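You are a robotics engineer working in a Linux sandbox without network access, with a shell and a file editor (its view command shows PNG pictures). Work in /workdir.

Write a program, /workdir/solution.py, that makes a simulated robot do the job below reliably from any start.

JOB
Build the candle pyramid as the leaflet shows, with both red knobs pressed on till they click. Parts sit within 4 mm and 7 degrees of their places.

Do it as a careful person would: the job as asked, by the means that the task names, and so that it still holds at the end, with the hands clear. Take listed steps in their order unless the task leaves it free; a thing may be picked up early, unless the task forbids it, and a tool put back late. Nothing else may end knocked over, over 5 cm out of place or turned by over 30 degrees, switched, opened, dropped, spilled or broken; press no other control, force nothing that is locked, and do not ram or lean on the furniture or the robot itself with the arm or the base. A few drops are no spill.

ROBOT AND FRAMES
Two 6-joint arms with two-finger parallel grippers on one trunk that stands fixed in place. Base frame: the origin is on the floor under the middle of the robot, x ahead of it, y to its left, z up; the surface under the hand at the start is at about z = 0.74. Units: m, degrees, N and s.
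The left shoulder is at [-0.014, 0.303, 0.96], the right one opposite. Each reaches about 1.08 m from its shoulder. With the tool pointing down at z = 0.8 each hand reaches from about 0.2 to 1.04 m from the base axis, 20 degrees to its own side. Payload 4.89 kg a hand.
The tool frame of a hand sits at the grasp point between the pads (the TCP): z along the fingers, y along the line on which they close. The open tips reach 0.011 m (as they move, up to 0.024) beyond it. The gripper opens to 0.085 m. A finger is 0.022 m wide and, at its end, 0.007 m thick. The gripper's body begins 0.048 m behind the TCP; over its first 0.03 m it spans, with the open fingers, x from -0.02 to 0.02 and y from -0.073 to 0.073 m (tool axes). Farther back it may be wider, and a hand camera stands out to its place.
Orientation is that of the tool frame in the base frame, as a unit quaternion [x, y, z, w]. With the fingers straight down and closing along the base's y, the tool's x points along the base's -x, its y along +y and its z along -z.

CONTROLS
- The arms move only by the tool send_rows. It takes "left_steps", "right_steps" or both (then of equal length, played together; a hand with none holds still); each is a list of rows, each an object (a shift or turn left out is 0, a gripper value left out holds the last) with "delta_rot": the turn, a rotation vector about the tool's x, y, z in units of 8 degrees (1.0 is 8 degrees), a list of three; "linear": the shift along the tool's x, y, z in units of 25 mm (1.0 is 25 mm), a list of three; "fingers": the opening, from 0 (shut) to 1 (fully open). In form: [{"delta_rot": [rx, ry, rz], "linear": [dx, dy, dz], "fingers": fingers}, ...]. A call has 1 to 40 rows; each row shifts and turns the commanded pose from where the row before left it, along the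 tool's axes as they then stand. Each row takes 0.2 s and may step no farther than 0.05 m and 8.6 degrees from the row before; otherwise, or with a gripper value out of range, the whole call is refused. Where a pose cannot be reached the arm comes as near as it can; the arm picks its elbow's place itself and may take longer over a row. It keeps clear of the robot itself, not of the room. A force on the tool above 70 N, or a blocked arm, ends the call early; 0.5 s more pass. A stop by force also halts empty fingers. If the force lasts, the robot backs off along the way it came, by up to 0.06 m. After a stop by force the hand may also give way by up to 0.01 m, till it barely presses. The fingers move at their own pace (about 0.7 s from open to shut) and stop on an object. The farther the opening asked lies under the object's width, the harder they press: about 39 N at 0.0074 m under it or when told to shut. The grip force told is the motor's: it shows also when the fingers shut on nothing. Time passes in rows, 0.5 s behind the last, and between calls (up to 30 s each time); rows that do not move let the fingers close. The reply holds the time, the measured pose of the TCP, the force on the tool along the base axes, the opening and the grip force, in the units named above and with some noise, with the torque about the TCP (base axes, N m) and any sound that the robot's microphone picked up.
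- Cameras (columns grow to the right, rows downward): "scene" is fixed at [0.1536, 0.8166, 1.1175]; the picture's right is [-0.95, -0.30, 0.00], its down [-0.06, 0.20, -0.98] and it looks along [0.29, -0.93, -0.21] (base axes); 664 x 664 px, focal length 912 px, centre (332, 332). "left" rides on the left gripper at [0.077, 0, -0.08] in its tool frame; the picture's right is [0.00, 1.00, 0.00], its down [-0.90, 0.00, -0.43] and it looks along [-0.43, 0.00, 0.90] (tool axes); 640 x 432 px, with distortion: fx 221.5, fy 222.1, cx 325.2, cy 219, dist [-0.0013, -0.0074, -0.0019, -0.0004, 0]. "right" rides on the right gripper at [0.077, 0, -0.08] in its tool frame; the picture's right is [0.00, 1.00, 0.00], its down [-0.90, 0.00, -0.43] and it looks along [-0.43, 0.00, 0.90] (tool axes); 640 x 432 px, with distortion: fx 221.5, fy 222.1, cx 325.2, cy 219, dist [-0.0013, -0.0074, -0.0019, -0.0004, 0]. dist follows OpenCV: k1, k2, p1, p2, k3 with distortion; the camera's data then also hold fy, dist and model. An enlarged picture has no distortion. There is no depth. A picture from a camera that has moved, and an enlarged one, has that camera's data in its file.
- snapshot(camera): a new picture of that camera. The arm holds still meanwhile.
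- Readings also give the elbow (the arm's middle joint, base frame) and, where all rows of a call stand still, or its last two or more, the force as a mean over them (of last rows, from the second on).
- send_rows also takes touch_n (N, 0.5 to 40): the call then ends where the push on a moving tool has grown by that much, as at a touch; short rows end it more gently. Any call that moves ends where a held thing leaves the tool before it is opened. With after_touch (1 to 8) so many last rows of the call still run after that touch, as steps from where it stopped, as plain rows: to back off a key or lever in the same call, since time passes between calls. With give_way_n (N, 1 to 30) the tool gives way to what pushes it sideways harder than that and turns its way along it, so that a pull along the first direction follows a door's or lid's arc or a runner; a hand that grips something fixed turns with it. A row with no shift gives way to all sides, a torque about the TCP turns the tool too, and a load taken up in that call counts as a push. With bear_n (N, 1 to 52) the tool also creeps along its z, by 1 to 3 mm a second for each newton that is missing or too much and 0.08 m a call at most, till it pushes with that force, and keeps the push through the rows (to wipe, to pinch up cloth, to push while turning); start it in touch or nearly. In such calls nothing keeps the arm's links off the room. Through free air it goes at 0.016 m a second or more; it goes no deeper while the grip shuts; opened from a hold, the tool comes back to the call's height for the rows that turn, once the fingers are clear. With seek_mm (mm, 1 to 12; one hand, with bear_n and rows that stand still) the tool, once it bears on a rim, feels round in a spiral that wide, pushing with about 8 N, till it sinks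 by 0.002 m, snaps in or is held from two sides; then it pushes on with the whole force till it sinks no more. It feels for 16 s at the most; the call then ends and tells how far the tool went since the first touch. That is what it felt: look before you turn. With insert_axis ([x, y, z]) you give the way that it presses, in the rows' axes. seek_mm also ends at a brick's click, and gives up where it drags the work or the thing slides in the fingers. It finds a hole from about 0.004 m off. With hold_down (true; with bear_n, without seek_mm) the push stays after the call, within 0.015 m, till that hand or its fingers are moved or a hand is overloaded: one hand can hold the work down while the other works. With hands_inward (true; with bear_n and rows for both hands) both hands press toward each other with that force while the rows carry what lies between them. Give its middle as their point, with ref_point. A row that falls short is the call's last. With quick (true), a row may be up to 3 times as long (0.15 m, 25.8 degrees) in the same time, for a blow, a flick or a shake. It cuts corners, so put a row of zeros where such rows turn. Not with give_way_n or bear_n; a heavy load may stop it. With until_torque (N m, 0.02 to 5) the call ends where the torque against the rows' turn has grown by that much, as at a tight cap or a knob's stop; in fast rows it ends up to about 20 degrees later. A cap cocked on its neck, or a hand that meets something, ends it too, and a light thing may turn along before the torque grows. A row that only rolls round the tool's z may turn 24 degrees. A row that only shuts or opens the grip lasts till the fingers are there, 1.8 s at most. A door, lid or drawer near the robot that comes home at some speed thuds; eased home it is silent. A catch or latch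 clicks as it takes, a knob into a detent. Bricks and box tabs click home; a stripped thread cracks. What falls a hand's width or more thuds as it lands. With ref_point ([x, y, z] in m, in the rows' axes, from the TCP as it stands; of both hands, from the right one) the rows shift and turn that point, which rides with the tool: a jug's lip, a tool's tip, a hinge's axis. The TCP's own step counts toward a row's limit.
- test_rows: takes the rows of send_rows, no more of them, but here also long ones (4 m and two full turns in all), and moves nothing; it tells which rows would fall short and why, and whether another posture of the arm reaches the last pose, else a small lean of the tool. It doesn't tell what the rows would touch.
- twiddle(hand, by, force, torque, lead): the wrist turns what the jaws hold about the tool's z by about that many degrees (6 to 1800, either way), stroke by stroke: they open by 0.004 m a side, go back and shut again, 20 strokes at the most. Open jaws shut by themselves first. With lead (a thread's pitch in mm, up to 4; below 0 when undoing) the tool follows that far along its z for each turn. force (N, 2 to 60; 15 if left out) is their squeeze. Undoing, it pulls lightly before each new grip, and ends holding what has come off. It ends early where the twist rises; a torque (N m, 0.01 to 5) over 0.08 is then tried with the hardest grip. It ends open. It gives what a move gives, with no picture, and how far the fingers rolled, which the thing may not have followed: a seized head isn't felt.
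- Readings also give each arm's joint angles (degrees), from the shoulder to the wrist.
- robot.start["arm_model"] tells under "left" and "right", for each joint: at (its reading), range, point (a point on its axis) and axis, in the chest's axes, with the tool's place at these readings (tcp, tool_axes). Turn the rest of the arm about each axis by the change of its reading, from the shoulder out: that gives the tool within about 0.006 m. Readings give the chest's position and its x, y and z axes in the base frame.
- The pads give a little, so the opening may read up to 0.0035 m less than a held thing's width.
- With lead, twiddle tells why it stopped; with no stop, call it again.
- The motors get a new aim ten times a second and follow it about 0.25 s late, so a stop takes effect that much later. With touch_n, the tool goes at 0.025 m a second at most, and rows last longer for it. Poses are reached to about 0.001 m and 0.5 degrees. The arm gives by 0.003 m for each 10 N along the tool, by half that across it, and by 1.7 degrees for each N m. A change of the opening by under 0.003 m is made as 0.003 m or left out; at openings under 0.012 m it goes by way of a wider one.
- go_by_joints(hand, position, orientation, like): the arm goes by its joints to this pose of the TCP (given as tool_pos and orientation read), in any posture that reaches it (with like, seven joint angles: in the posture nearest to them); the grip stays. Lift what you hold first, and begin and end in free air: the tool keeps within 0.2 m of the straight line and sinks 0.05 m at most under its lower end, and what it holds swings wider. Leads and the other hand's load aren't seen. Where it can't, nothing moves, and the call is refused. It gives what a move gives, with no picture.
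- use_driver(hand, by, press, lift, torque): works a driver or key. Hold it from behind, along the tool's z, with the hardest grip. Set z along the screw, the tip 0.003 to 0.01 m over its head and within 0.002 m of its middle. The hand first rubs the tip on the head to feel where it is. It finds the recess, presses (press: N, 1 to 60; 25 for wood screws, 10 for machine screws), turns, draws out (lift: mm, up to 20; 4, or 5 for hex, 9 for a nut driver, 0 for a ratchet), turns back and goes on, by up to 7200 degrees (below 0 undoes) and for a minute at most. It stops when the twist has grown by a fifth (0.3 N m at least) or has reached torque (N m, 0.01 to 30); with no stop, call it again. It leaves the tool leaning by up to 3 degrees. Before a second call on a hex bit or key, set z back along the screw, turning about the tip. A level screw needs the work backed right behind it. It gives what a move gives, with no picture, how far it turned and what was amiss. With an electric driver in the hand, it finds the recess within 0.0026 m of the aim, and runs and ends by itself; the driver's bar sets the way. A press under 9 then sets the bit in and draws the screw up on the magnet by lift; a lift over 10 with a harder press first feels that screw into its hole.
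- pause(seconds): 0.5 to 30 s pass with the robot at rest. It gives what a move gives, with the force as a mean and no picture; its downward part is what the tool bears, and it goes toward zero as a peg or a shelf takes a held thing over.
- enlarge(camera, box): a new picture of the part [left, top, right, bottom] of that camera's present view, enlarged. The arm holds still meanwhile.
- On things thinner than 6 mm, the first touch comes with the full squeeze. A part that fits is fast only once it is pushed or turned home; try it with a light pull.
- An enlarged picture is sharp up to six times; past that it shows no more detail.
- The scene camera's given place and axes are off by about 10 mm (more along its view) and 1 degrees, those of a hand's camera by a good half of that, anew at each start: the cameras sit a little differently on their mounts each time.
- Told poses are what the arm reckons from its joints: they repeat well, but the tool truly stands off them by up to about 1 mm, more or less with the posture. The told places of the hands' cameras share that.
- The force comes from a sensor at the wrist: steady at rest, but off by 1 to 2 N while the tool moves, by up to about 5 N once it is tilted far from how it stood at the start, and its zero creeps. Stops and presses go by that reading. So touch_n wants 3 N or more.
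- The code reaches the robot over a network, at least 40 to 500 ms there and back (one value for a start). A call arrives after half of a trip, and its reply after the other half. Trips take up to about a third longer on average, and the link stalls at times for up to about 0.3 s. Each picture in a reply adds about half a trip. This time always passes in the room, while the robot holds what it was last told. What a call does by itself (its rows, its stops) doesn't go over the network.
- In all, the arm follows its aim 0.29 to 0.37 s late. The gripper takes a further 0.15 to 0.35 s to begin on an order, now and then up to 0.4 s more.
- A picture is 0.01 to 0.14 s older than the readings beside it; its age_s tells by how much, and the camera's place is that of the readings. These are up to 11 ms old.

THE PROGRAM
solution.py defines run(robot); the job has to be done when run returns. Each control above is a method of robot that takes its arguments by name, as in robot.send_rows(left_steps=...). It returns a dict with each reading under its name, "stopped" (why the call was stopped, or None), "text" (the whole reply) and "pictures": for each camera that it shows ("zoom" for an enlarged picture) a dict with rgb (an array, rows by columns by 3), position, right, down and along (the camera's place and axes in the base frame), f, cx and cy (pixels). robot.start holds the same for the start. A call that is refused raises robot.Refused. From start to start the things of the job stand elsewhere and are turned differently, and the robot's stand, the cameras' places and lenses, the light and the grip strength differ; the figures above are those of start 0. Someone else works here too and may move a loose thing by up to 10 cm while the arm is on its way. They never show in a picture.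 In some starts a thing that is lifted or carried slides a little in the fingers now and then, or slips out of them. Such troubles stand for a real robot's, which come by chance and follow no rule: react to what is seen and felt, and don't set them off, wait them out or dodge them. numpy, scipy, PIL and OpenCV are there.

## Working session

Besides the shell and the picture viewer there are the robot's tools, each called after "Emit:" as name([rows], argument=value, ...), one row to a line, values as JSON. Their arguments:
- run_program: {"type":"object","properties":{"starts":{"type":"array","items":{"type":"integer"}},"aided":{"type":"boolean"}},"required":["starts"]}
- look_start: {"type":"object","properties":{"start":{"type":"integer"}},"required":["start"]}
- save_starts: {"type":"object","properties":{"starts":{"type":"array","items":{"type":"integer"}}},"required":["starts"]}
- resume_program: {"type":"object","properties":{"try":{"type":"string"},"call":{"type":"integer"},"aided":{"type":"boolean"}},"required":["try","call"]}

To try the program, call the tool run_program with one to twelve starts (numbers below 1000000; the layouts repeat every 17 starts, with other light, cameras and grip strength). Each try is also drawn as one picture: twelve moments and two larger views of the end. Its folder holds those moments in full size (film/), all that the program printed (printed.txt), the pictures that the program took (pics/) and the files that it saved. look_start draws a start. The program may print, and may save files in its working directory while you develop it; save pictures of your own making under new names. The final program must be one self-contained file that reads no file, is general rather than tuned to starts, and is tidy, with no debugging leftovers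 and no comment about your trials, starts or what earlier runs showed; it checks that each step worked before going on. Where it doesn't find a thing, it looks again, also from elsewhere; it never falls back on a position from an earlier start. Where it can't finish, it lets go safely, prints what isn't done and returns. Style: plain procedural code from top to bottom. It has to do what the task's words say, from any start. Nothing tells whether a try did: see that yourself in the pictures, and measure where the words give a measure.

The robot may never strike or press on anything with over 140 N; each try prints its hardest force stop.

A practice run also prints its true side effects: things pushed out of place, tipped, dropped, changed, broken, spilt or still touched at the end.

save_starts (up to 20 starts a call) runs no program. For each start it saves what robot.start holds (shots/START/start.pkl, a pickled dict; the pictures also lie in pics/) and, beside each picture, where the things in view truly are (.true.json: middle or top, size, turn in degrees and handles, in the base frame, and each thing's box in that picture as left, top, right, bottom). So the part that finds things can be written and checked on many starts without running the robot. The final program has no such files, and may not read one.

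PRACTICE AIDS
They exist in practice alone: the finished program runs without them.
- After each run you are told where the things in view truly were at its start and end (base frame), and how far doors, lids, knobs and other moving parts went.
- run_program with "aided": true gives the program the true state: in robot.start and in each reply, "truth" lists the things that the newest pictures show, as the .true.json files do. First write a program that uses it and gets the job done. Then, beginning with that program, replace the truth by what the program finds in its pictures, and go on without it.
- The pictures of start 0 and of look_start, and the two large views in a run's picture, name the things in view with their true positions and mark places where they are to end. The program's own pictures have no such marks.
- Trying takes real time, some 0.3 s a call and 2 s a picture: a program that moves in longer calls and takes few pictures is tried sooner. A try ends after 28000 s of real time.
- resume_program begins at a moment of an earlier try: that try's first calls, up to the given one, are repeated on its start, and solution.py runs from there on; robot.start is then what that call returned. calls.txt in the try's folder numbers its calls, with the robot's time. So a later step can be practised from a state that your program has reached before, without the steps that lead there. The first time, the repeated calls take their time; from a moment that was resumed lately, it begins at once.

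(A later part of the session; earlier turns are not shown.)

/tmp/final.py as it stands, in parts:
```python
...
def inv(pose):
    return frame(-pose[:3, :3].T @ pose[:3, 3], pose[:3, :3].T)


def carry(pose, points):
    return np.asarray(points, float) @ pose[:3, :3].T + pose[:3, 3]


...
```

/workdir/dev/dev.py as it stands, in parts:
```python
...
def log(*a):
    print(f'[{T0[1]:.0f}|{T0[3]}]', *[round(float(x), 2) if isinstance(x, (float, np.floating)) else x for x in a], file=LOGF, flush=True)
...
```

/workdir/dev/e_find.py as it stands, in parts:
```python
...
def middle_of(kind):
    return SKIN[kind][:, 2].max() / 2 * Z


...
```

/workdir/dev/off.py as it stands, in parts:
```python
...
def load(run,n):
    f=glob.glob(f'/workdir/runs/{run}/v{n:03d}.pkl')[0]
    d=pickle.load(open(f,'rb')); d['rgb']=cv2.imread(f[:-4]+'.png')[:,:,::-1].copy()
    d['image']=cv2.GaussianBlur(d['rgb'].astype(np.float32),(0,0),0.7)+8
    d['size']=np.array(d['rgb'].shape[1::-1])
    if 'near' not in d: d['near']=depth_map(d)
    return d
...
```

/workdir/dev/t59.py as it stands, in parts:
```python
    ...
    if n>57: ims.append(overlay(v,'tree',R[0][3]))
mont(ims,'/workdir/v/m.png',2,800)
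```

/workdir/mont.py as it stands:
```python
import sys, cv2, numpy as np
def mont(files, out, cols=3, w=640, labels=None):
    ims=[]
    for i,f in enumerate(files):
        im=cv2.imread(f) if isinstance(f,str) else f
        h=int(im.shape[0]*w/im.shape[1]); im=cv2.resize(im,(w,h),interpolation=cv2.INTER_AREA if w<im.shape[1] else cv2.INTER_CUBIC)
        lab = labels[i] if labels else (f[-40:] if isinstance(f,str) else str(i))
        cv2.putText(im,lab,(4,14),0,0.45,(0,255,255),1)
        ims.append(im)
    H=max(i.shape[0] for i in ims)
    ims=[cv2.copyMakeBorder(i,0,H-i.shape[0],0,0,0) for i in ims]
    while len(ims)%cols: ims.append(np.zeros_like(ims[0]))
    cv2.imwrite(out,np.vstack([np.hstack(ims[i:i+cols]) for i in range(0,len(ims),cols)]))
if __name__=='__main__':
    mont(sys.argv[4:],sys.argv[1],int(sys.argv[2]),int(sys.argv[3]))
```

View /workdir/runs/065_start412/film.png

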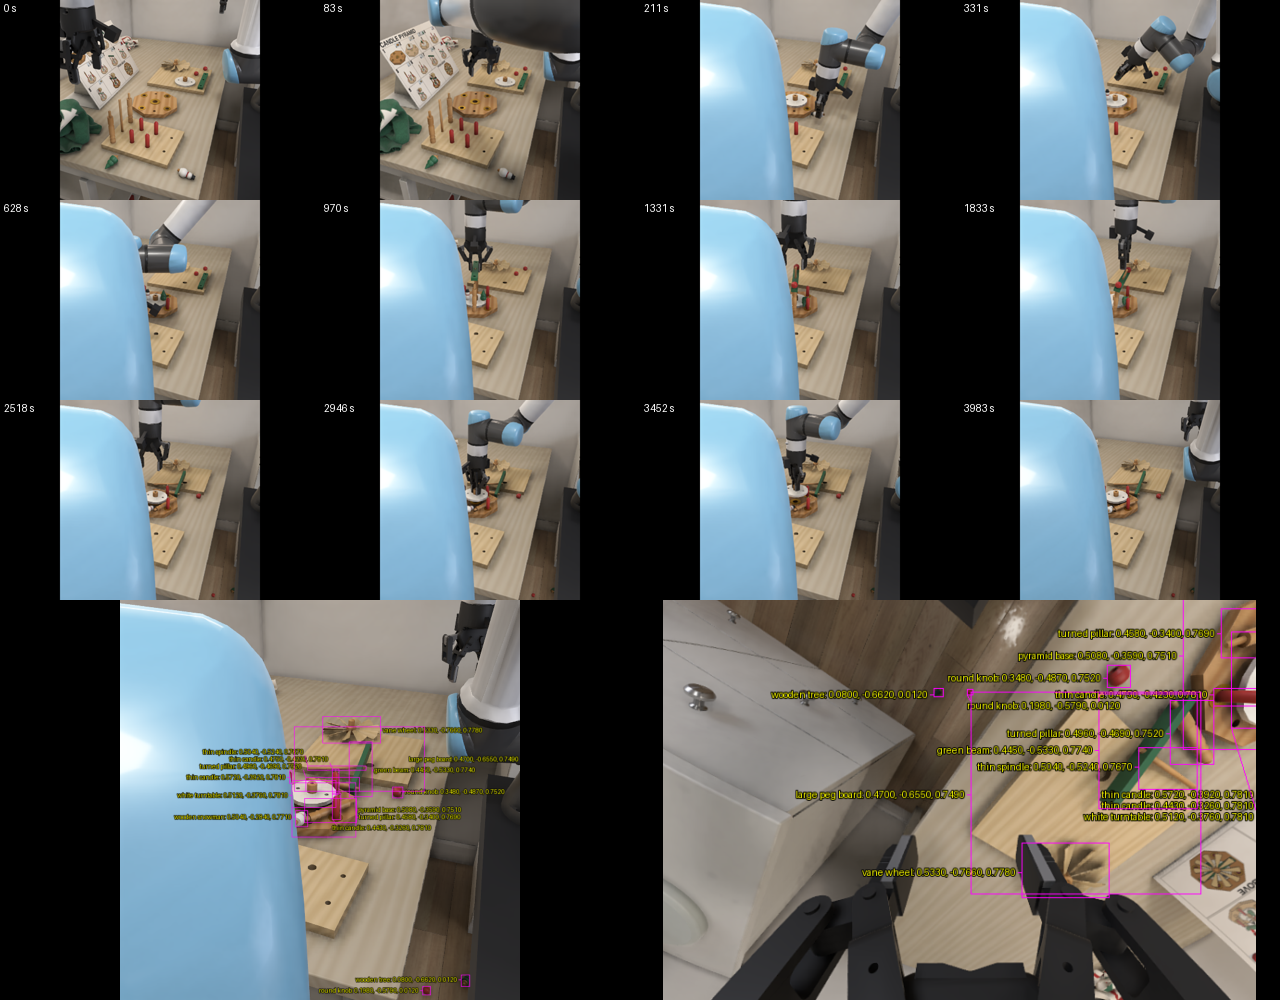

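```bash
cd /workdir/runs; sed -n 733,742p 065_start412/calls.txt | cut -c1-250; cd ../dev; python3 - <<'P'
from off import *
v=load('065_start412',129); print(v['tool'][:3,3],v['tool'][:3,1],v['width'])
for p in v['parts']:
    if p['kind'] in('knob','spindle'): print(p['kind'],carry(inv(v['tool']),carry(p['pose'],2*middle_of(p['kind']))))
P
cd ../runs; grep real 065*/log.txt; sed -n '/^.*turntable (0, 0, -8)/,$p' 065_start415/log.txt | grep -v "found\|last \|overview\|adopt\|board\|    grip\|holes" | head -75 | cut -c1-250
```

```text
733 1100.5 s send_rows
734 1100.6 s enlarge
735 1101.1 s test_rows
736 1103.5 s send_rows
737 1103.7 s enlarge
738 1106.2 s send_rows
739 1106.4 s test_rows
740 1108.5 s send_rows
741 1110.9 s send_rows
742 1112.9 s send_rows
[ 0.499  -0.3567  0.9289] [ 0.6839  0.7296 -0.0034] 0.0363
knob [-0.0694 -0.0312  0.0375]
knob [0.0517 0.0396 0.0355]
spindle [-0.0095  0.0044  0.0179]
065_start408/log.txt:[1494|977] real 2902.06
065_start411/log.txt:[1326|838] real 2392.05
065_start412/log.txt:[3983|2523] real 7745.53
065_start413/log.txt:[1771|1048] real 3473.64
065_start414/log.txt:[1693|964] real 3031.82
065_start415/log.txt:[978|580] real 3273.58
065_start416/log.txt:[1540|944] real 3000.23
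065_start417/log.txt:[1532|1050] real 2968.7
065_start418/log.txt:[1240|818] real 2181.49
065_start420/log.txt:[1187|813] real 2117.51
065_start422/log.txt:[1192|806] real 2155.56
065_start423/log.txt:[1530|835] real 2485.11
[102|76] turntable (0, 0, -8) left ('slant', 7, 'wide', 22, 'firm', np.float64(10.6), 'cost', np.float64(0.09)) 
[139|82]   inspect turntable [25, 26] share 0.91 moved [ 0.23 -0.44 -1.04] at [ 0.81 -0.08  0.75] tilt 0.04
[139|82] turntable (0, 0, -8) left ('slant', 8, 'wide', 22, 'firm', np.float64(10.6), 'cost', np.float64(0.07)) 
[149|88]   shut 20.5 [-0.1  0.4  0. ] [-0.08  0.24 -0.41]
[159|97]   base [27, 28] share 0.96 moved [ 0.03  0.17 -0.4 ] -0.05 0.02
[161|100]   grip 29 share 0.85 shift [-0.06  0.13 -0.01] foot [ 0.22 -0.07 -0.01] turn [ 0.19 -0.18 -0.28]
[169|105]   lower [0.64 0.33 0.56] [ 0.5  0.1 -0.2] True []
[176|113]   inspect turntable [30, 31] share 0.92 moved [ 0.47  0.14 -0.01] at [0.72 0.11 0.75] tilt 0.14
[176|113]   seated turntable True 0.54 -0.01 0.15 False
[176|113] snowman (0, 33, 12) left ('slant', 90, 'wide', 25, 'firm', np.float64(6.3), 'cost', np.float64(0.81)) relay
[187|120]   inspect snowman [32, 33] share 0.62 moved [ 0.25  1.02 -0.72] at [0.35 0.19 0.76] tilt 99.08
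[187|120] snowman (0, 33, 12) left ('slant', 97, 'wide', 25, 'firm', np.float64(7.1), 'cost', np.float64(0.71)) relay
[196|125]   shut 23.9 [0.3 0.7 0.8] [ 0.18 -0.03 -0.18]
[197|126]    carry [[0.33, 0.18, 0.8], [0.33, 0.18, 0.8], [0.33, 0.09, 0.8], [0.63, -0.01, 0.8], [0.63, -0.01, 0.79]]
[204|129]   grip 34 share 0.73 shift [ 0.05 -0.08 -0.2 ] foot [-0.22 -0.18 -0.12] turn [-0.28 -0.28  0.  ]
[210|133]   lower [ 0.5   0.34 -0.91] [0.3 1.3 3.6] False []
[214|136] snowman (0, 33, 12) right ('slant', 52, 'wide', 25, 'firm', np.float64(5.3), 'cost', np.float64(3.35)) 
[229|144]   inspect snowman [35, 36] share 0.78 moved [ 0.33 -0.81  0.16] at [ 0.61 -0.01  0.76] tilt 98.82
[229|144] snowman (0, 33, 12) right ('slant', 52, 'wide', 25, 'firm', np.float64(5.5), 'cost', np.float64(2.71)) 
[239|151]   shut 23.9 [ 0.2 -1.6  1.9] [ 0.36 -0.31 -0.3 ]
[241|152]    carry [[0.64, -0.01, 0.8], [0.64, -0.01, 0.82], [0.78, 0.04, 0.82], [0.73, 0.1, 0.82], [0.73, 0.1, 0.82]]
[250|160]   inspect turntable [37, 38] share 0.83 moved [-0.85  0.48  0.43] at [0.72 0.11 0.75] tilt 0.13
[254|163]   grip 39 share 0.86 shift [ 0.21 -0.14 -0.39] foot [-0.06 -0.19 -0.39] turn [-0.13  0.4  -0.  ]
[275|178]   dip [-0.13 -0.27  0.32] 9.3:-0.6: 7.5:-0.2: 7.2:-0.7: 6.6:-0.6: 6.3:-0.4: 5.3:-0.6: 5.3:-0.4: 4.2:-0.7: 3.4:-0.7: 2.5:-0.5: 1.0:-0.5: 0.3:0.5:
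[283|186]   inspect snowman [40, 41] share 0.64 moved [-0.86  0.26  0.22] at [0.74 0.09 0.76] tilt 0.54
[283|186]   seated snowman True 0.67 0.22 0.54 False
[283|186] tree (0, -33, 12) right ('slant', 60, 'wide', 26, 'firm', np.float64(5.7), 'cost', np.float64(2.86)) 
[292|193]   inspect tree [42, 43] share 0.86 moved [ 3.42  1.35 -0.46] at [0.43 0.11 0.76] tilt 99.16
[292|193] tree (0, -33, 12) right ('slant', 60, 'wide', 26, 'firm', np.float64(5.2), 'cost', np.float64(2.78)) 
[300|198]   shut 25.1 [-0.3 -0.8 -0.4] [0.28 0.13 0.17]
[308|204]    carry [[0.61, 0.1, 0.82], [0.61, 0.1, 0.84], [0.67, 0.06, 0.84], [0.68, 0.17, 0.84], [0.68, 0.17, 0.82]]
[312|207]   inspect turntable [44, 45] share 0.83 moved [-0.21 -0.11 -0.07] at [0.71 0.11 0.75] tilt 0.21
[315|210]   grip 46 share 0.93 shift [ 0.21 -0.16 -0.01] foot [-0.1   0.2  -0.01] turn [-0.01  0.16  0.  ]
[336|224]   dip [0.37 0.47 0.83] 9.8:0.4: 9.1:-0.3: 8.1:0.0: 6.8:-0.3: 6.4:-0.1: 5.8:-0.1: 4.6:0.3: 4.0:-0.4: 3.3:-0.2: 2.0:0.1: 0.9:0.3: 0.8:3.1:
[345|233]   inspect tree [47, 48] share 0.75 moved [-0.46 -0.25  0.46] at [0.69 0.12 0.76] tilt 0.33
[345|233]   seated tree True 0.39 0.46 0.33 False
[354|239]   inspect snowman [49, 50] share 0.03 moved [ 3.13 -2.32  0.04] at [0.75 0.09 0.76] tilt 0.72
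[359|245]    near 0.71 [(0.31, 144), (0.31, 8), (0.17, 139), (0.15, 159), (0.14, 76)]
[359|245]   again snowman [51, 52] share 0.31 moved [44.49 26.47 41.96] tilt 144.3
[359|245]   seated snowman False 0.0 0.0 0.0 False
[359|245] TROUBLE the snowman is not in its seat
[395|271]   find base 0.84 0.85 [0.72 0.11 0.76] -122.19
[408|280] review [60, 61, 62] 0.97 [ 0.04 -0.31  0.28]
[408|280]   review tree 0.85 [ 0.52 -0.06  0.07]
[408|280]   review turntable 0.9 [ 0.4  -0.06  0.9 ]
[408|280]   ranked [0.39, 0.41, 0.41]
[408|280] snowman (0, 33, 12) left ('slant', 45, 'wide', 25, 'firm', np.float64(7.2), 'cost', np.float64(1.68)) 
[445|286]   inspect snowman [63, 64] share 0.18 moved [10.16  3.51 -0.26] at [0.82 0.13 0.74] tilt 53.41
[449|292]    near 0.81 [(0.83, 99), (0.83, 99), (0.83, 99), (0.83, 99), (0.83, 99)]
[449|292]   again snowman [65, 66] share 0.83 moved [38.41  0.91 10.76] tilt 98.66
[449|292] snowman (0, 33, 12) left ('slant', 105, 'wide', 25, 'firm', np.float64(6.7), 'cost', np.float64(1.1)) relay
[466|298]   shut 24.3 [ 0.5  1.2 -0.1] [0.01 0.44 0.64]
[467|299]    carry [[0.83, 0.13, 0.8], [0.83, 0.13, 0.82], [0.61, -0.0, 0.82], [0.57, 0.07, 0.82], [0.57, 0.07, 0.8]]
[475|302]   grip 67 share 0.75 shift [1.36 0.59 3.57] foot [ 3.85 -0.62  1.45] turn [ 0.11 -1.82 -0.  ]
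[482|307]   lower [ 0.73 -0.91 -0.69] [-0.5  0.8  0.2] True []
[485|309] snowman (0, 33, 12) right ('slant', 52, 'wide', 25, 'firm', np.float64(5.3), 'cost', np.float64(3.03)) 
[502|317]   inspect snowman [68, 69] share 0.76 moved [-0.72  0.02 -0.5 ] at [0.55 0.06 0.75] tilt 98.38
[502|317] snowman (0, 33, 12) right ('slant', 52, 'wide', 25, 'firm', np.float64(5.1), 'cost', np.float64(2.65)) 
[511|323]   shut 23.9 [ 0.4 -0.6  1.6] [-0.29  0.12  0.03]
[513|324]    carry [[0.58, 0.07, 0.8], [0.58, 0.07, 0.82], [0.74, 0.01, 0.82], [0.75, 0.08, 0.82], [0.75, 0.08, 0.82]]
[523|332]   inspect turntable [70, 71] share 0.71 moved [ 0.26 -0.04 -0.09] at [0.72 0.11 0.75] tilt 0.23
[526|335]   grip 72 share 0.83 shift [-0.15 -0.25 -0.35] foot [ 0.25 -0.16 -0.35] turn [0.29 0.27 0.  ]
[551|352]   dip [-0.65  0.49  0.02] 9.3:-0.5: 8.3:0.0: 7.7:-0.5: 7.3:-0.4: 6.8:0.4: 6.1:-0.5: 5.1:-0.2: 5.0:-0.6: 4.2:0.1: 3.5:-0.3: 1.6:0.1: 1.1:-0.4: 0.0:0.0:
[558|360]   inspect snowman [73, 74] share 0.67 moved [-0.76  0.2   0.3 ] at [0.74 0.09 0.76] tilt 0.02
[558|360]   seated snowman True 0.8 0.3 0.02 False
[565|366]   inspect tree [75, 76] share 0.08 moved [-3.32  2.59  0.06] at [0.68 0.13 0.76] tilt 0.43
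[570|372]    near 0.23 [(0.13, 32), (0.11, 102), (0.11, 13), (0.09, 90), (0.08, 169)]
[570|372]   again tree [77, 78] share 0.08 moved [-3.32  2.59  0.06] tilt 0.43
[570|372]   seated tree False 0.0 0.0 0.0 False
[570|372] TROUBLE the tree is not in its seat
[607|402]   find base 0.9 0.88 [0.71 0.11 0.76] -122.09
[620|411] review [87, 88, 89] 0.98 [-0.79  0.14 -0.03]
[620|411]   review snowman 0.9 [0.44 0.06 0.09]
[620|411]   review turntable 0.92 [ 0.31 -0.07  1.12]
[620|411]   ranked [0.29, 0.31, 0.29]
```

```bash
cd /workdir/runs; for s in 408 413 417; do echo == $s; n=$(grep -n TROUBLE 065_start$s/log.txt | head -1 | cut -d: -f1); head -$n 065_start$s/log.txt | grep "slant\|dip\|seated\|twist\|again\|  grip [0-9]* share\|review" | tail -9 | cut -c1-230;  tail -n +$n 065_start$s/log.txt | grep "tree\|dip" | head -12 | cut -c1-230; done
```

```text
== 408
[287|187] tree (0, -33, 12) right ('slant', 98, 'wide', 26, 'firm', np.float64(8.3), 'cost', np.float64(1.03)) relay
[303|194] tree (0, -33, 12) right ('slant', 98, 'wide', 26, 'firm', np.float64(8.3), 'cost', np.float64(0.92)) relay
[324|204]   grip 45 share 0.97 shift [ 0.36 -0.02 -0.42] foot [-0.31 -0.11  0.6 ] turn [-0.13 -0.52  0.  ]
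[337|212] tree (0, -33, 12) right ('slant', 60, 'wide', 26, 'firm', np.float64(5.4), 'cost', np.float64(3.02)) 
[349|219] tree (0, -33, 12) right ('slant', 37, 'wide', 26, 'firm', np.float64(5.3), 'cost', np.float64(2.87)) 
[376|236]   grip 50 share 0.96 shift [-0.64 -0.09  0.  ] foot [-0.59  0.25  0.  ] turn [ 0.34 -0.01  0.  ]
[399|251]   dip [-0.32  0.3   0.61] 10.0:-0.6: 9.2:-0.8: 8.4:-0.2: 7.7:-0.7: 6.7:-0.9: 6.1:-0.8: 5.3:-0.6: 4.6:-0.8: 3.6:-0.4: 2.7:-0.8: 1.5:-0.6: 0.6:-0.2: 0.6:2.3:
[415|266]   again tree [53, 54] share 0.24 moved [-37.33  15.63 -24.48] tilt 10.25
[415|266]   seated tree False 0.0 0.0 0.0 False
[415|266] TROUBLE the tree is not in its seat
[470|303]   adopt tree (0, -33, 12) 0.09 [7.56 4.92 0.18]
[470|303]   found tree [(0.71, [0.441, -0.272, 0.77], 99), (0.37, [0.456, -0.257, 0.77], 99), (0.31, [0.423, -0.285, 0.77], 99)]
[470|303]   last tree 0.68
[470|303] tree (0, -33, 12) left ('slant', 97, 'wide', 26, 'firm', np.float64(7.0), 'cost', np.float64(0.95)) relay
[513|311]   inspect tree [65, 66] share 0.92 moved [ 0.91 -0.05  2.43] at [ 0.47 -0.26  0.78] tilt 99.55
[513|311] tree (0, -33, 12) left ('slant', 97, 'wide', 26, 'firm', np.float64(8.3), 'cost', np.float64(0.52)) relay
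[544|328] tree (0, -33, 12) left ('slant', 52, 'wide', 26, 'firm', np.float64(5.2), 'cost', np.float64(3.3)) 
[552|335]   inspect tree [68, 69] share 0.93 moved [-0.06  1.35 -0.2 ] at [ 0.61 -0.24  0.76] tilt 99.13
[552|335] tree (0, -33, 12) left ('slant', 52, 'wide', 26, 'firm', np.float64(5.0), 'cost', np.float64(3.32)) 
[604|368]   dip [-0.48  0.2   0.64] 9.0:-0.3: 8.0:-0.5: 7.5:-0.9: 6.7:-0.6: 5.9:-0.4: 4.8:-0.4: 3.7:-0.7: 2.7:-0.5: 1.6:-0.4: 0.6:-0.5: 0.6:2.4:
[613|377]   inspect tree [73, 74] share 0.93 moved [-0.59  0.26  0.5 ] at [ 0.5  -0.29  0.76] tilt 0.25
== 413
[272|162]   seated snowman True 1.08 0.1 0.09 False
[272|162] tree (0, -33, 12) left ('slant', 52, 'wide', 26, 'firm', np.float64(5.3), 'cost', np.float64(2.78)) 
[283|169] tree (0, -33, 12) left ('slant', 52, 'wide', 26, 'firm', np.float64(5.0), 'cost', np.float64(2.74)) 
[310|187]   grip 44 share 0.9 shift [ 0.99 -0.21 -0.29] foot [-0.31 -0.92 -0.28] turn [-0.03  0.12 -0.  ]
[336|202]   dip [0.13 0.38 5.05] 8.8:-0.5: 8.4:-1.0: 7.3:0.3: 7.6:-0.7: 6.4:-0.5: 6.4:-1.0: 5.9:-0.5: 5.5:0.6: 5.4:3.2: 5.5:0.9: 5.3:4.7: 5.3:3.4: 5.0:4.1:
[344|208]   grip 45 share 0.93 shift [-0.05  0.02  0.38] foot [0.04 0.18 0.38] turn [-0.05  0.35 -0.  ]
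[374|225]   dip [ 0.54  0.61 -0.64] 9.1:0.0: 8.3:-0.1: 7.4:-0.8: 7.0:-0.4: 6.0:0.2: 6.1:-0.3: 5.1:-0.2: 5.1:-1.2: 3.8:0.8: 3.1:-0.1: 1.4:0.4: 0.7:-0.5: -0.6:-0.1:
[390|240]   again tree [48, 49] share 0.11 moved [-3.95 -0.36  0.14] tilt 0.59
[390|240]   seated tree False 0.0 0.0 0.0 False
[390|240] TROUBLE the tree is not in its seat
[471|292]   adopt tree (0, 33, 12) 0.13 [10.26 -0.08  0.78]
[471|292]   adopt tree (0, -33, 12) 0.12 [8.83 0.05 0.47]
[471|292]   found tree [(0.52, [0.614, 0.348, 0.752], 99), (0.32, [0.586, 0.471, 0.752], 99), (0.29, [0.606, 0.321, 0.759], 60)]
[471|292]   last tree 0.64
[562|332]   dip [-0.32 -0.08 -0.78] 8.9:-0.5: 8.8:-0.8: 7.6:-1.3: 7.1:0.5: 7.0:-0.6: 6.5:0.1: 4.9:0.0: 4.1:1.2: 3.2:-0.7: 2.4:-0.4: 1.4:-1.4: 0.7:-0.1: -0.8:-0.9:
[576|346] tree (0, -33, 12) left ('slant', 97, 'wide', 26, 'firm', np.float64(2.0), 'cost', np.float64(6.03)) relay
[616|353]   inspect tree [74, 75] share 0.85 moved [ 0.07 -4.34  0.37] at [0.59 0.34 0.76] tilt 99.83
[616|353] tree (0, -33, 12) left ('slant', 97, 'wide', 26, 'firm', np.float64(2.0), 'cost', np.float64(5.84)) relay
[672|368] tree (0, -33, 12) left ('slant', 60, 'wide', 26, 'firm', np.float64(6.9), 'cost', np.float64(2.39)) 
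[680|375]   inspect tree [78, 79] share 0.82 moved [-2.16  0.13 -2.27] at [0.73 0.29 0.76] tilt 99.4
[680|375] tree (0, -33, 12) left ('slant', 60, 'wide', 26, 'firm', np.float64(5.3), 'cost', np.float64(2.67)) 
== 417
[256|172] tree (0, -33, 12) right ('slant', 90, 'wide', 26, 'firm', np.float64(6.3), 'cost', np.float64(1.06)) relay
[272|179] tree (0, -33, 12) right ('slant', 97, 'wide', 26, 'firm', np.float64(6.2), 'cost', np.float64(0.84)) relay
[290|190]   grip 45 share 0.9 shift [-0.38  0.83 -0.79] foot [-0.73  0.83  0.44] turn [-0.02 -0.17  0.  ]
[302|198] tree (0, -33, 12) right ('slant', 60, 'wide', 26, 'firm', np.float64(5.1), 'cost', np.float64(2.88)) 
[310|205] tree (0, -33, 12) right ('slant', 60, 'wide', 26, 'firm', np.float64(4.6), 'cost', np.float64(3.19)) 
[332|223]   grip 50 share 0.89 shift [ 0.67  0.22 -0.21] foot [ 0.63  0.74 -0.21] turn [ 0.65 -0.45  0.  ]
[360|241]   dip [-0.05 -0.33  0.53] 8.9:0.1: 8.7:-0.2: 7.7:0.0: 7.2:-0.3: 7.1:0.4: 6.4:0.3: 6.3:0.1: 5.8:-0.5: 5.2:0.7: 4.3:-0.4: 3.3:0.1: 2.6:-0.2: 1.4:0.4: 0.5:2.0:
[374|256]   again tree [53, 54] share 0.35 moved [-20.83  -6.98 -15.42] tilt 25.63
[374|256]   seated tree False 0.0 0.0 0.0 False
[374|256] TROUBLE the tree is not in its seat
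[432|302]   adopt tree (0, 33, 12) 0.11 [ 7.89 -0.19  0.55]
[432|302]   adopt tree (0, -33, 12) 0.12 [0.3  5.12 0.21]
[432|302]   found tree [(0.67, [0.616, -0.018, 0.77], 99), (0.4, [0.618, 0.002, 0.777], 60), (0.33, [0.636, -0.023, 0.77], 99)]
[432|302]   last tree 0.59
[432|302] tree (0, 33, 12) left ('slant', 105, 'wide', 26, 'firm', np.float64(6.3), 'cost', np.float64(0.75)) relay
[467|308]   inspect tree [69, 70] share 0.92 moved [-0.39  2.95  7.01] at [ 0.64 -0.    0.78] tilt 111.92
[467|308] tree (0, 33, 12) left ('slant', 105, 'wide', 26, 'firm', np.float64(8.6), 'cost', np.float64(0.7)) relay
[598|392]   dip [0.16 0.13 0.66] 8.8:-0.3: 8.0:-0.7: 7.8:-0.1: 6.9:-0.2: 6.9:-0.2: 6.3:-0.2: 5.9:-0.3: 5.2:-0.4: 4.8:0.0: 3.7:-0.2: 2.5:0.1: 1.2:-0.5: 0.7:2.5:
[606|400] tree (0, -33, 12) left ('slant', 60, 'wide', 26, 'firm', np.float64(4.7), 'cost', np.float64(3.28)) 
[615|407]   inspect tree [82, 83] share 0.75 moved [0.65 0.72 0.03] at [ 0.59 -0.13  0.75] tilt 99.23
[615|407] tree (0, -33, 12) left ('slant', 60, 'wide', 26, 'firm', np.float64(4.5), 'cost', np.float64(3.3)) 
```

```bash
cd /workdir/runs; cat > ../dev/st2.py <<'P'
import glob,re,sys
rows=[]
for f in sorted(glob.glob(sys.argv[1]+'/log.txt')):
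    L=open(f).read().split('\n'); plan=None
    for i,l in enumerate(L):
        m=re.search(r"\] (tree|snowman) \(.*\) (left|right) \('slant', (\d+)",l)
        if m: plan=m.groups()
        if '  dip ' in l and plan:
            nx=[]
            for k in L[i+1:i+22]:
                if '  dip ' in k or "'slant'" in k or 'TROUBLE' in k: break
                if 'seated' in k: nx.append(k.split('seated')[1].split()[:2])
            if not nx: continue
            off=re.search(r'dip (\[.*?\])',l).group(1); last=l.split()[-2:]
            rows.append((plan[0],f[:12],plan[1][0],plan[2],off,' '.join(last),' '.join(a[0]+b[0] for a,b in nx)))
for k in ('tree','snowman'):
    R=[r for r in rows if r[0]==k]; print(k,len(R),'popped',sum(r[-1][1]=='F' for r in R),'other popped',sum(r[-1][4:]=='F' for r in R))
    for r in R:
        if k=='tree' or 'F' in r[-1]: print(*r[1:],'<<<'*('F' in r[-1]))
P
python3 ../dev/st2.py '0[4-6]*'; ls -d 04* 05* | tr '\n' ' '
```

```text
tree 39 popped 3 other popped 2
058_start307 l 60 [-0.33  0.26  0.51] 1.1:-1.1: 0.5:2.7: tT sT 
059_start309 l 38 [-0.66 -0.05  0.49] 0.5:0.6: 0.5:2.2: tT sT 
061_start313 r 60 [-0.6   0.4   0.69] 1.5:-0.3:0 0.7:2.7:2 tT sT 
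061_start313 l 8 [1.16 0.34 0.26] 1.0:-0.7:0 0.3:0.3:0 tT 
061_start315 l 60 [-0.13 -0.44  0.58] 0.7:1.6:0 0.6:5.8:1 tT sT 
061_start315 r 60 [ 1.   -0.26  0.77] 0.8:1.8:0 0.8:4.9:0 tT sT 
062_start317 r 38 [0.14 0.28 0.33] 1.0:0.2: 0.3:0.2: tT sT 
062_start319 r 0 [ 0.44 -0.12  0.34] 1.5:-0.1: 0.3:0.0: tT sT 
062_start321 r 60 [-0.17 -0.07  0.82] 0.9:-0.3: 0.8:3.6: tT sT 
062_start322 r 60 [-0.15  0.27  0.22] 1.1:-0.2: 0.2:3.0: tT sT 
062_start324 l 0 [0.16 0.24 0.25] 1.2:-0.2: 0.2:0.0: tT sT 
062_start325 l 52 [-0.11  0.94  0.46] 2.0:0.7: 0.5:0.9: tT sT 
063_start334 r 38 [0.51 0.62 0.5 ] 0.6:0.1:0 0.5:0.6:0 tT sT 
063_start336 r 0 [-0.53 -0.03  0.39] 1.3:-0.1:0 0.4:2.9:0 tT sT 
063_start336 l 60 [-0.47  0.32  0.26] 1.3:-1.0: 0.3:-0.2: tT sF <<<
063_start338 r 45 [1.13 0.19 0.39] 1.0:-0.5:0 0.4:0.0:0 tT sT 
063_start339 r 60 [0.89 0.21 0.55] 0.6:-0.3:0 0.6:3.2:0 tT sT 
063_start339 r 60 [ 0.01 -0.72  0.91] 1.4:0.5:0 0.9:3.1:0 tT 
063_start341 r 52 [0.44 0.65 0.08] 1.1:-0.9:0 0.1:0.5:0 tT 
063_start342 l 60 [-1.55 -0.05  0.71] 0.8:0.2:0 0.7:3.8:0 tT sT 
064_start336 r 0 [-0.2   0.23  0.1 ] 0.7:-0.1:0 0.1:0.3:0 tT sT 
064_start339 r 60 [0.28 0.13 0.39] 0.7:0.0:0 0.4:2.5:0 tT sT 
064_start341 l 0 [ 0.01 -0.14  0.36] 0.7:0.7:0 0.4:3.5:0 tT sT 
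065_start408 r 37 [-0.32  0.3   0.61] 0.6:-0.2: 0.6:2.3: tF <<<
065_start408 l 52 [-0.48  0.2   0.64] 0.6:-0.5: 0.6:2.4: tT sT 
065_start411 r 68 [0.08 0.56 0.24] 0.7:0.5: 0.2:2.8: tT sT 
065_start412 r 38 [ 0.08 -0.06  0.46] 1.7:0.1: 0.5:-0.1: tT sT 
065_start413 l 52 [ 0.54  0.61 -0.64] 0.7:-0.5: -0.6:-0.1: tF <<<
065_start413 l 60 [-0.38 -0.5   1.32] 1.6:4.7: 1.3:4.9: tT sT 
065_start414 r 38 [-0.63 -0.31 -0.09] 0.5:-0.6: -0.1:0.9: tT sT 
065_start414 r 38 [-1.1   0.74  1.13] 1.13] 1.1:2.3: sT 
065_start415 r 60 [0.37 0.47 0.83] 0.9:0.3: 0.8:3.1: tT sF <<<
065_start416 l 22 [-0.74  0.58  0.03] 1.2:0.4: 0.0:-0.1: tT sT 
065_start417 r 60 [-0.05 -0.33  0.53] 1.4:0.4: 0.5:2.0: tF <<<
065_start417 l 60 [ 0.2  -1.49  0.65] 1.1:0.1: 0.6:2.8: tT sT 
065_start418 l 60 [-0.5  -0.83  0.34] 0.9:-0.2: 0.3:3.1: tT sT 
065_start420 l 68 [ 0.1  -0.72  0.45] 0.7:-0.5: 0.5:3.7: tT sT 
065_start422 l 0 [-0.59  0.27  0.5 ] 0.8:0.2: 0.5:0.2: tT sT 
065_start423 r 60 [-0.53 -0.18  0.47] 0.8:0.7: 0.5:2.9: tT sT 
snowman 40 popped 0 other popped 1
065_start415 r 52 [-0.65  0.49  0.02] 1.1:-0.4: 0.0:0.0: sT tF <<<
040_start218 041_start218 042_start218 043_start218 044_start218 045_start218 046_start218 047_start218 048_start218 049_start218 050_start306 050_start307 050_start308 050_start309 050_start311 050_start312 051_start311 052_start307 053_start307 054_start307 055_start309 056_start309 057_start309 058_start307 059_start309 
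```

```bash
cd /workdir/dev; python3 - <<'P'
from off import *
ims=[]
for n in (44,45,46,47,48,70,71,72,73,74):
    v=load('065_start415',n); im=v['rgb'][:,:,::-1].copy(); cv2.putText(im,str(n),(5,30),0,1,(0,255,255),2); ims.append(im)
mont(ims,'/workdir/v/m.png',5,360)
P
```

```text
(no output)
```

View /workdir/v/m.png

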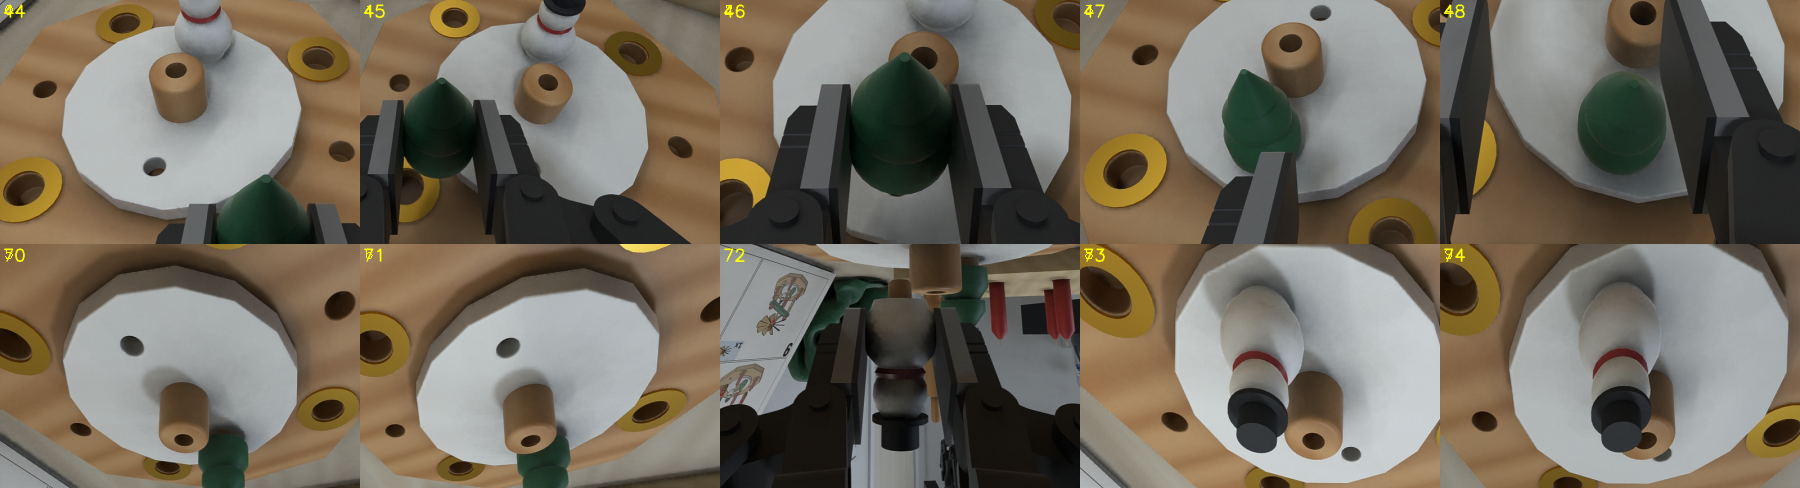

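```bash
cd /workdir/runs; sed -n '365,376p;508,522p' 065_start412/log.txt | cut -c1-220; echo; n=$(grep -n "no room" 065_start414/log.txt | cut -d: -f1); sed -n "$((n-8)),\$p" 065_start414/log.txt | grep "knob\|tips\|pressed" | grep -v "found\|last\|adopt" | cut -c1-200; echo; grep "turntable" 065_start413/log.txt | grep "review\|seated" ; echo; grep -B6 "TROUBLE the knob" 065_start416/log.txt | cut -c1-200;  grep "found knob" 065_start416/log.txt | cut -c1-200
```

```text
[1660|1039]   last tree 0.32
[1660|1039]    near 0.74 [(0.75, 100), (0.43, 9), (0.41, 119), (0.39, 14), (0.36, 120)]
[1660|1039]   stray tree 0.75 [ 0.46 -0.37  0.79] 100.13
[1660|1039]   found snowman [(0.38, [0.503, -0.326, 0.776], 60), (0.36, [0.528, -0.388, 0.776], 60)]
[1660|1039]   last snowman 1
[1660|1039] tree (0, -33, 12) right None 
[1695|1045]   inspect tree [214, 215] share 0.86 moved [ 0.45 -0.38  0.02] at [ 0.46 -0.37  0.79] tilt 99.02
[1695|1045] tree (0, -33, 12) right None 
[1695|1045] nudge tree right [ 0.48 -0.34  0.8 ] [ 0.    0.42 -0.91] [-50.23 -29.     0.  ]
[1730|1048]    astray [ -5.91  22.48 -63.06] stopped in row 8 (right hand): the force on the tool passed its limit at 95 N (the readings are from after the stop); the commanded pose is now the measured one
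[1730|1048] TROUBLE the right arm did not get there: stopped in row 8 (right hand): the force on the tool passed its limit at 95 N (the readings are from after the stop); the commanded pose is now the measured one
[1746|1060] overview right [216, 217, 218]
[1952|1172]   ranked [0.42, 0.38, 0.31]
[1952|1172]    near 0.44 [(0.45, 167), (0.41, 50), (0.38, 49), (0.35, 65), (0.35, 0)]
[1952|1172]   last snowman 0.38
[1952|1172]    near 0.68 [(0.74, 77), (0.74, 76), (0.73, 76), (0.65, 80), (0.57, 84)]
[1952|1172]   stray snowman 0.74 [ 0.53 -0.28  0.77] 76.82
[1952|1172] tree (0, 33, 12) right ('slant', 0, 'wide', 26, 'firm', np.float64(6.5), 'cost', np.float64(0.31)) 
[1985|1174]    astray [  2.15  -0.19 -18.25] None
[1985|1174] TROUBLE the right arm did not get there: None
[1987|1175]    astray [ 0.4  1.3 -1.7] None
[1987|1175] TROUBLE the right arm did not get there: None
[1994|1177]    astray [-3.4 -1.3 20.1] None
[1994|1177] TROUBLE the right arm did not get there: None
[2002|1184] overview right [253, 254]
[2019|1198] overview left [255, 256, 257, 258]
[2019|1198]   find base 0.48 0.55 [ 0.51 -0.36  0.76] -72.97

[1399|817] knob (-70, 0, 112) right ('slant', 0, 'wide', 24, 'firm', np.float64(8.0), 'cost', np.float64(0.22)) 
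[1445|851]   inspect knob [150, 151] share 0.76 moved [-0.22  0.61 -1.17] at [0.71 0.13 0.87] tilt 0.24
[1445|851]   seated knob True 1.72 -0.65 0.24 False
[1445|851] TROUBLE there is no room to press the knob home
[1500|887]   review knob 0.89 [ 0.2  -0.66  0.3 ]
[1500|887]   review knob 0.85 [0.91 0.34 0.18]
[1529|893]   inspect knob [162, 163] share 0.7 moved [-0.59  0.75  1.19] at [0.71 0.13 0.87] tilt 1.28
[1529|893]   seated knob True 1.14 0.54 1.28 False
[1542|900]    tips [ 0.71 -0.18 -9.68] []
[1547|903]    pressed 9.7 10.7 [-0.5  0.5] ['heard: snap']
[1559|913]   inspect knob [164, 165] share 0.71 moved [ 0.1   0.76 -0.39] at [0.71 0.13 0.87] tilt 1.13
[1559|913]   seated knob True 0.4 0.15 1.13 True
[1604|922]   review knob 0.87 [ 0.18 -0.65  0.4 ]
[1604|922]   review knob 0.88 [ 0.73 -0.16  1.05]

[202|116]   seated turntable True 0.27 0.0 0.2 False
[471|292]   review turntable 0.88 [ 0.62 -0.01  2.38]
[1302|760]   review turntable 0.78 [ 0.32 -0.39  4.2 ]
[1652|980]   review turntable 0.9 [0.5  0.02 4.66]
[1664|986]   seated turntable True 0.51 -0.1 4.62 False
[1672|992]   seated turntable True 0.29 -0.32 4.51 False
[1680|998]   seated turntable True 0.09 -0.34 4.45 False

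[1159|722]   inspect beam [129, 130] share 0.97 moved [ 0.5   0.39 -0.24] at [0.65 0.06 0.86] tilt 0.07
[1159|722]   seated beam True 1.11 -0.44 0.16 False
[1159|722] knob (70, 0, 112) right ('slant', 0, 'wide', 24, 'firm', np.float64(8.0), 'cost', np.float64(0.2)) 
[1169|729]   inspect knob [131, 132] share 0.01 moved [ 2.76 -0.56  0.06] at [ 0.81 -0.23  0.76] tilt 0.14
[1174|735]    near 0.45 [(0.09, 108), (0.09, 82), (0.09, 73), (0.08, 62), (0.07, 150)]
[1174|735]   again knob [133, 134] share 0.01 moved [ 2.76 -0.56  0.06] tilt 0.14
[1174|735] TROUBLE the knob is not where it was
[109|76]   found knob [(0.84, [0.86, -0.281, 0.768], 0), (0.82, [0.805, -0.233, 0.768], 0), (0.24, [0.44, 0.269, 0.768], 0), (0.23, [0.487, 0.217, 0.768], 0)]
[420|241]   found knob [(0.82, [0.802, -0.231, 0.768], 0), (0.8, [0.86, -0.281, 0.768], 0), (0.3, [0.44, 0.267, 0.768], 0), (0.28, [0.885, -0.301, 0.75], 0)]
[1244|769]   found knob [(0.82, [0.819, -0.31, 0.768], 0), (0.81, [0.859, -0.28, 0.768], 0), (0.25, [0.884, -0.303, 0.75], 0), (0.23, [0.846, -0.338, 0.75], 0)]
```

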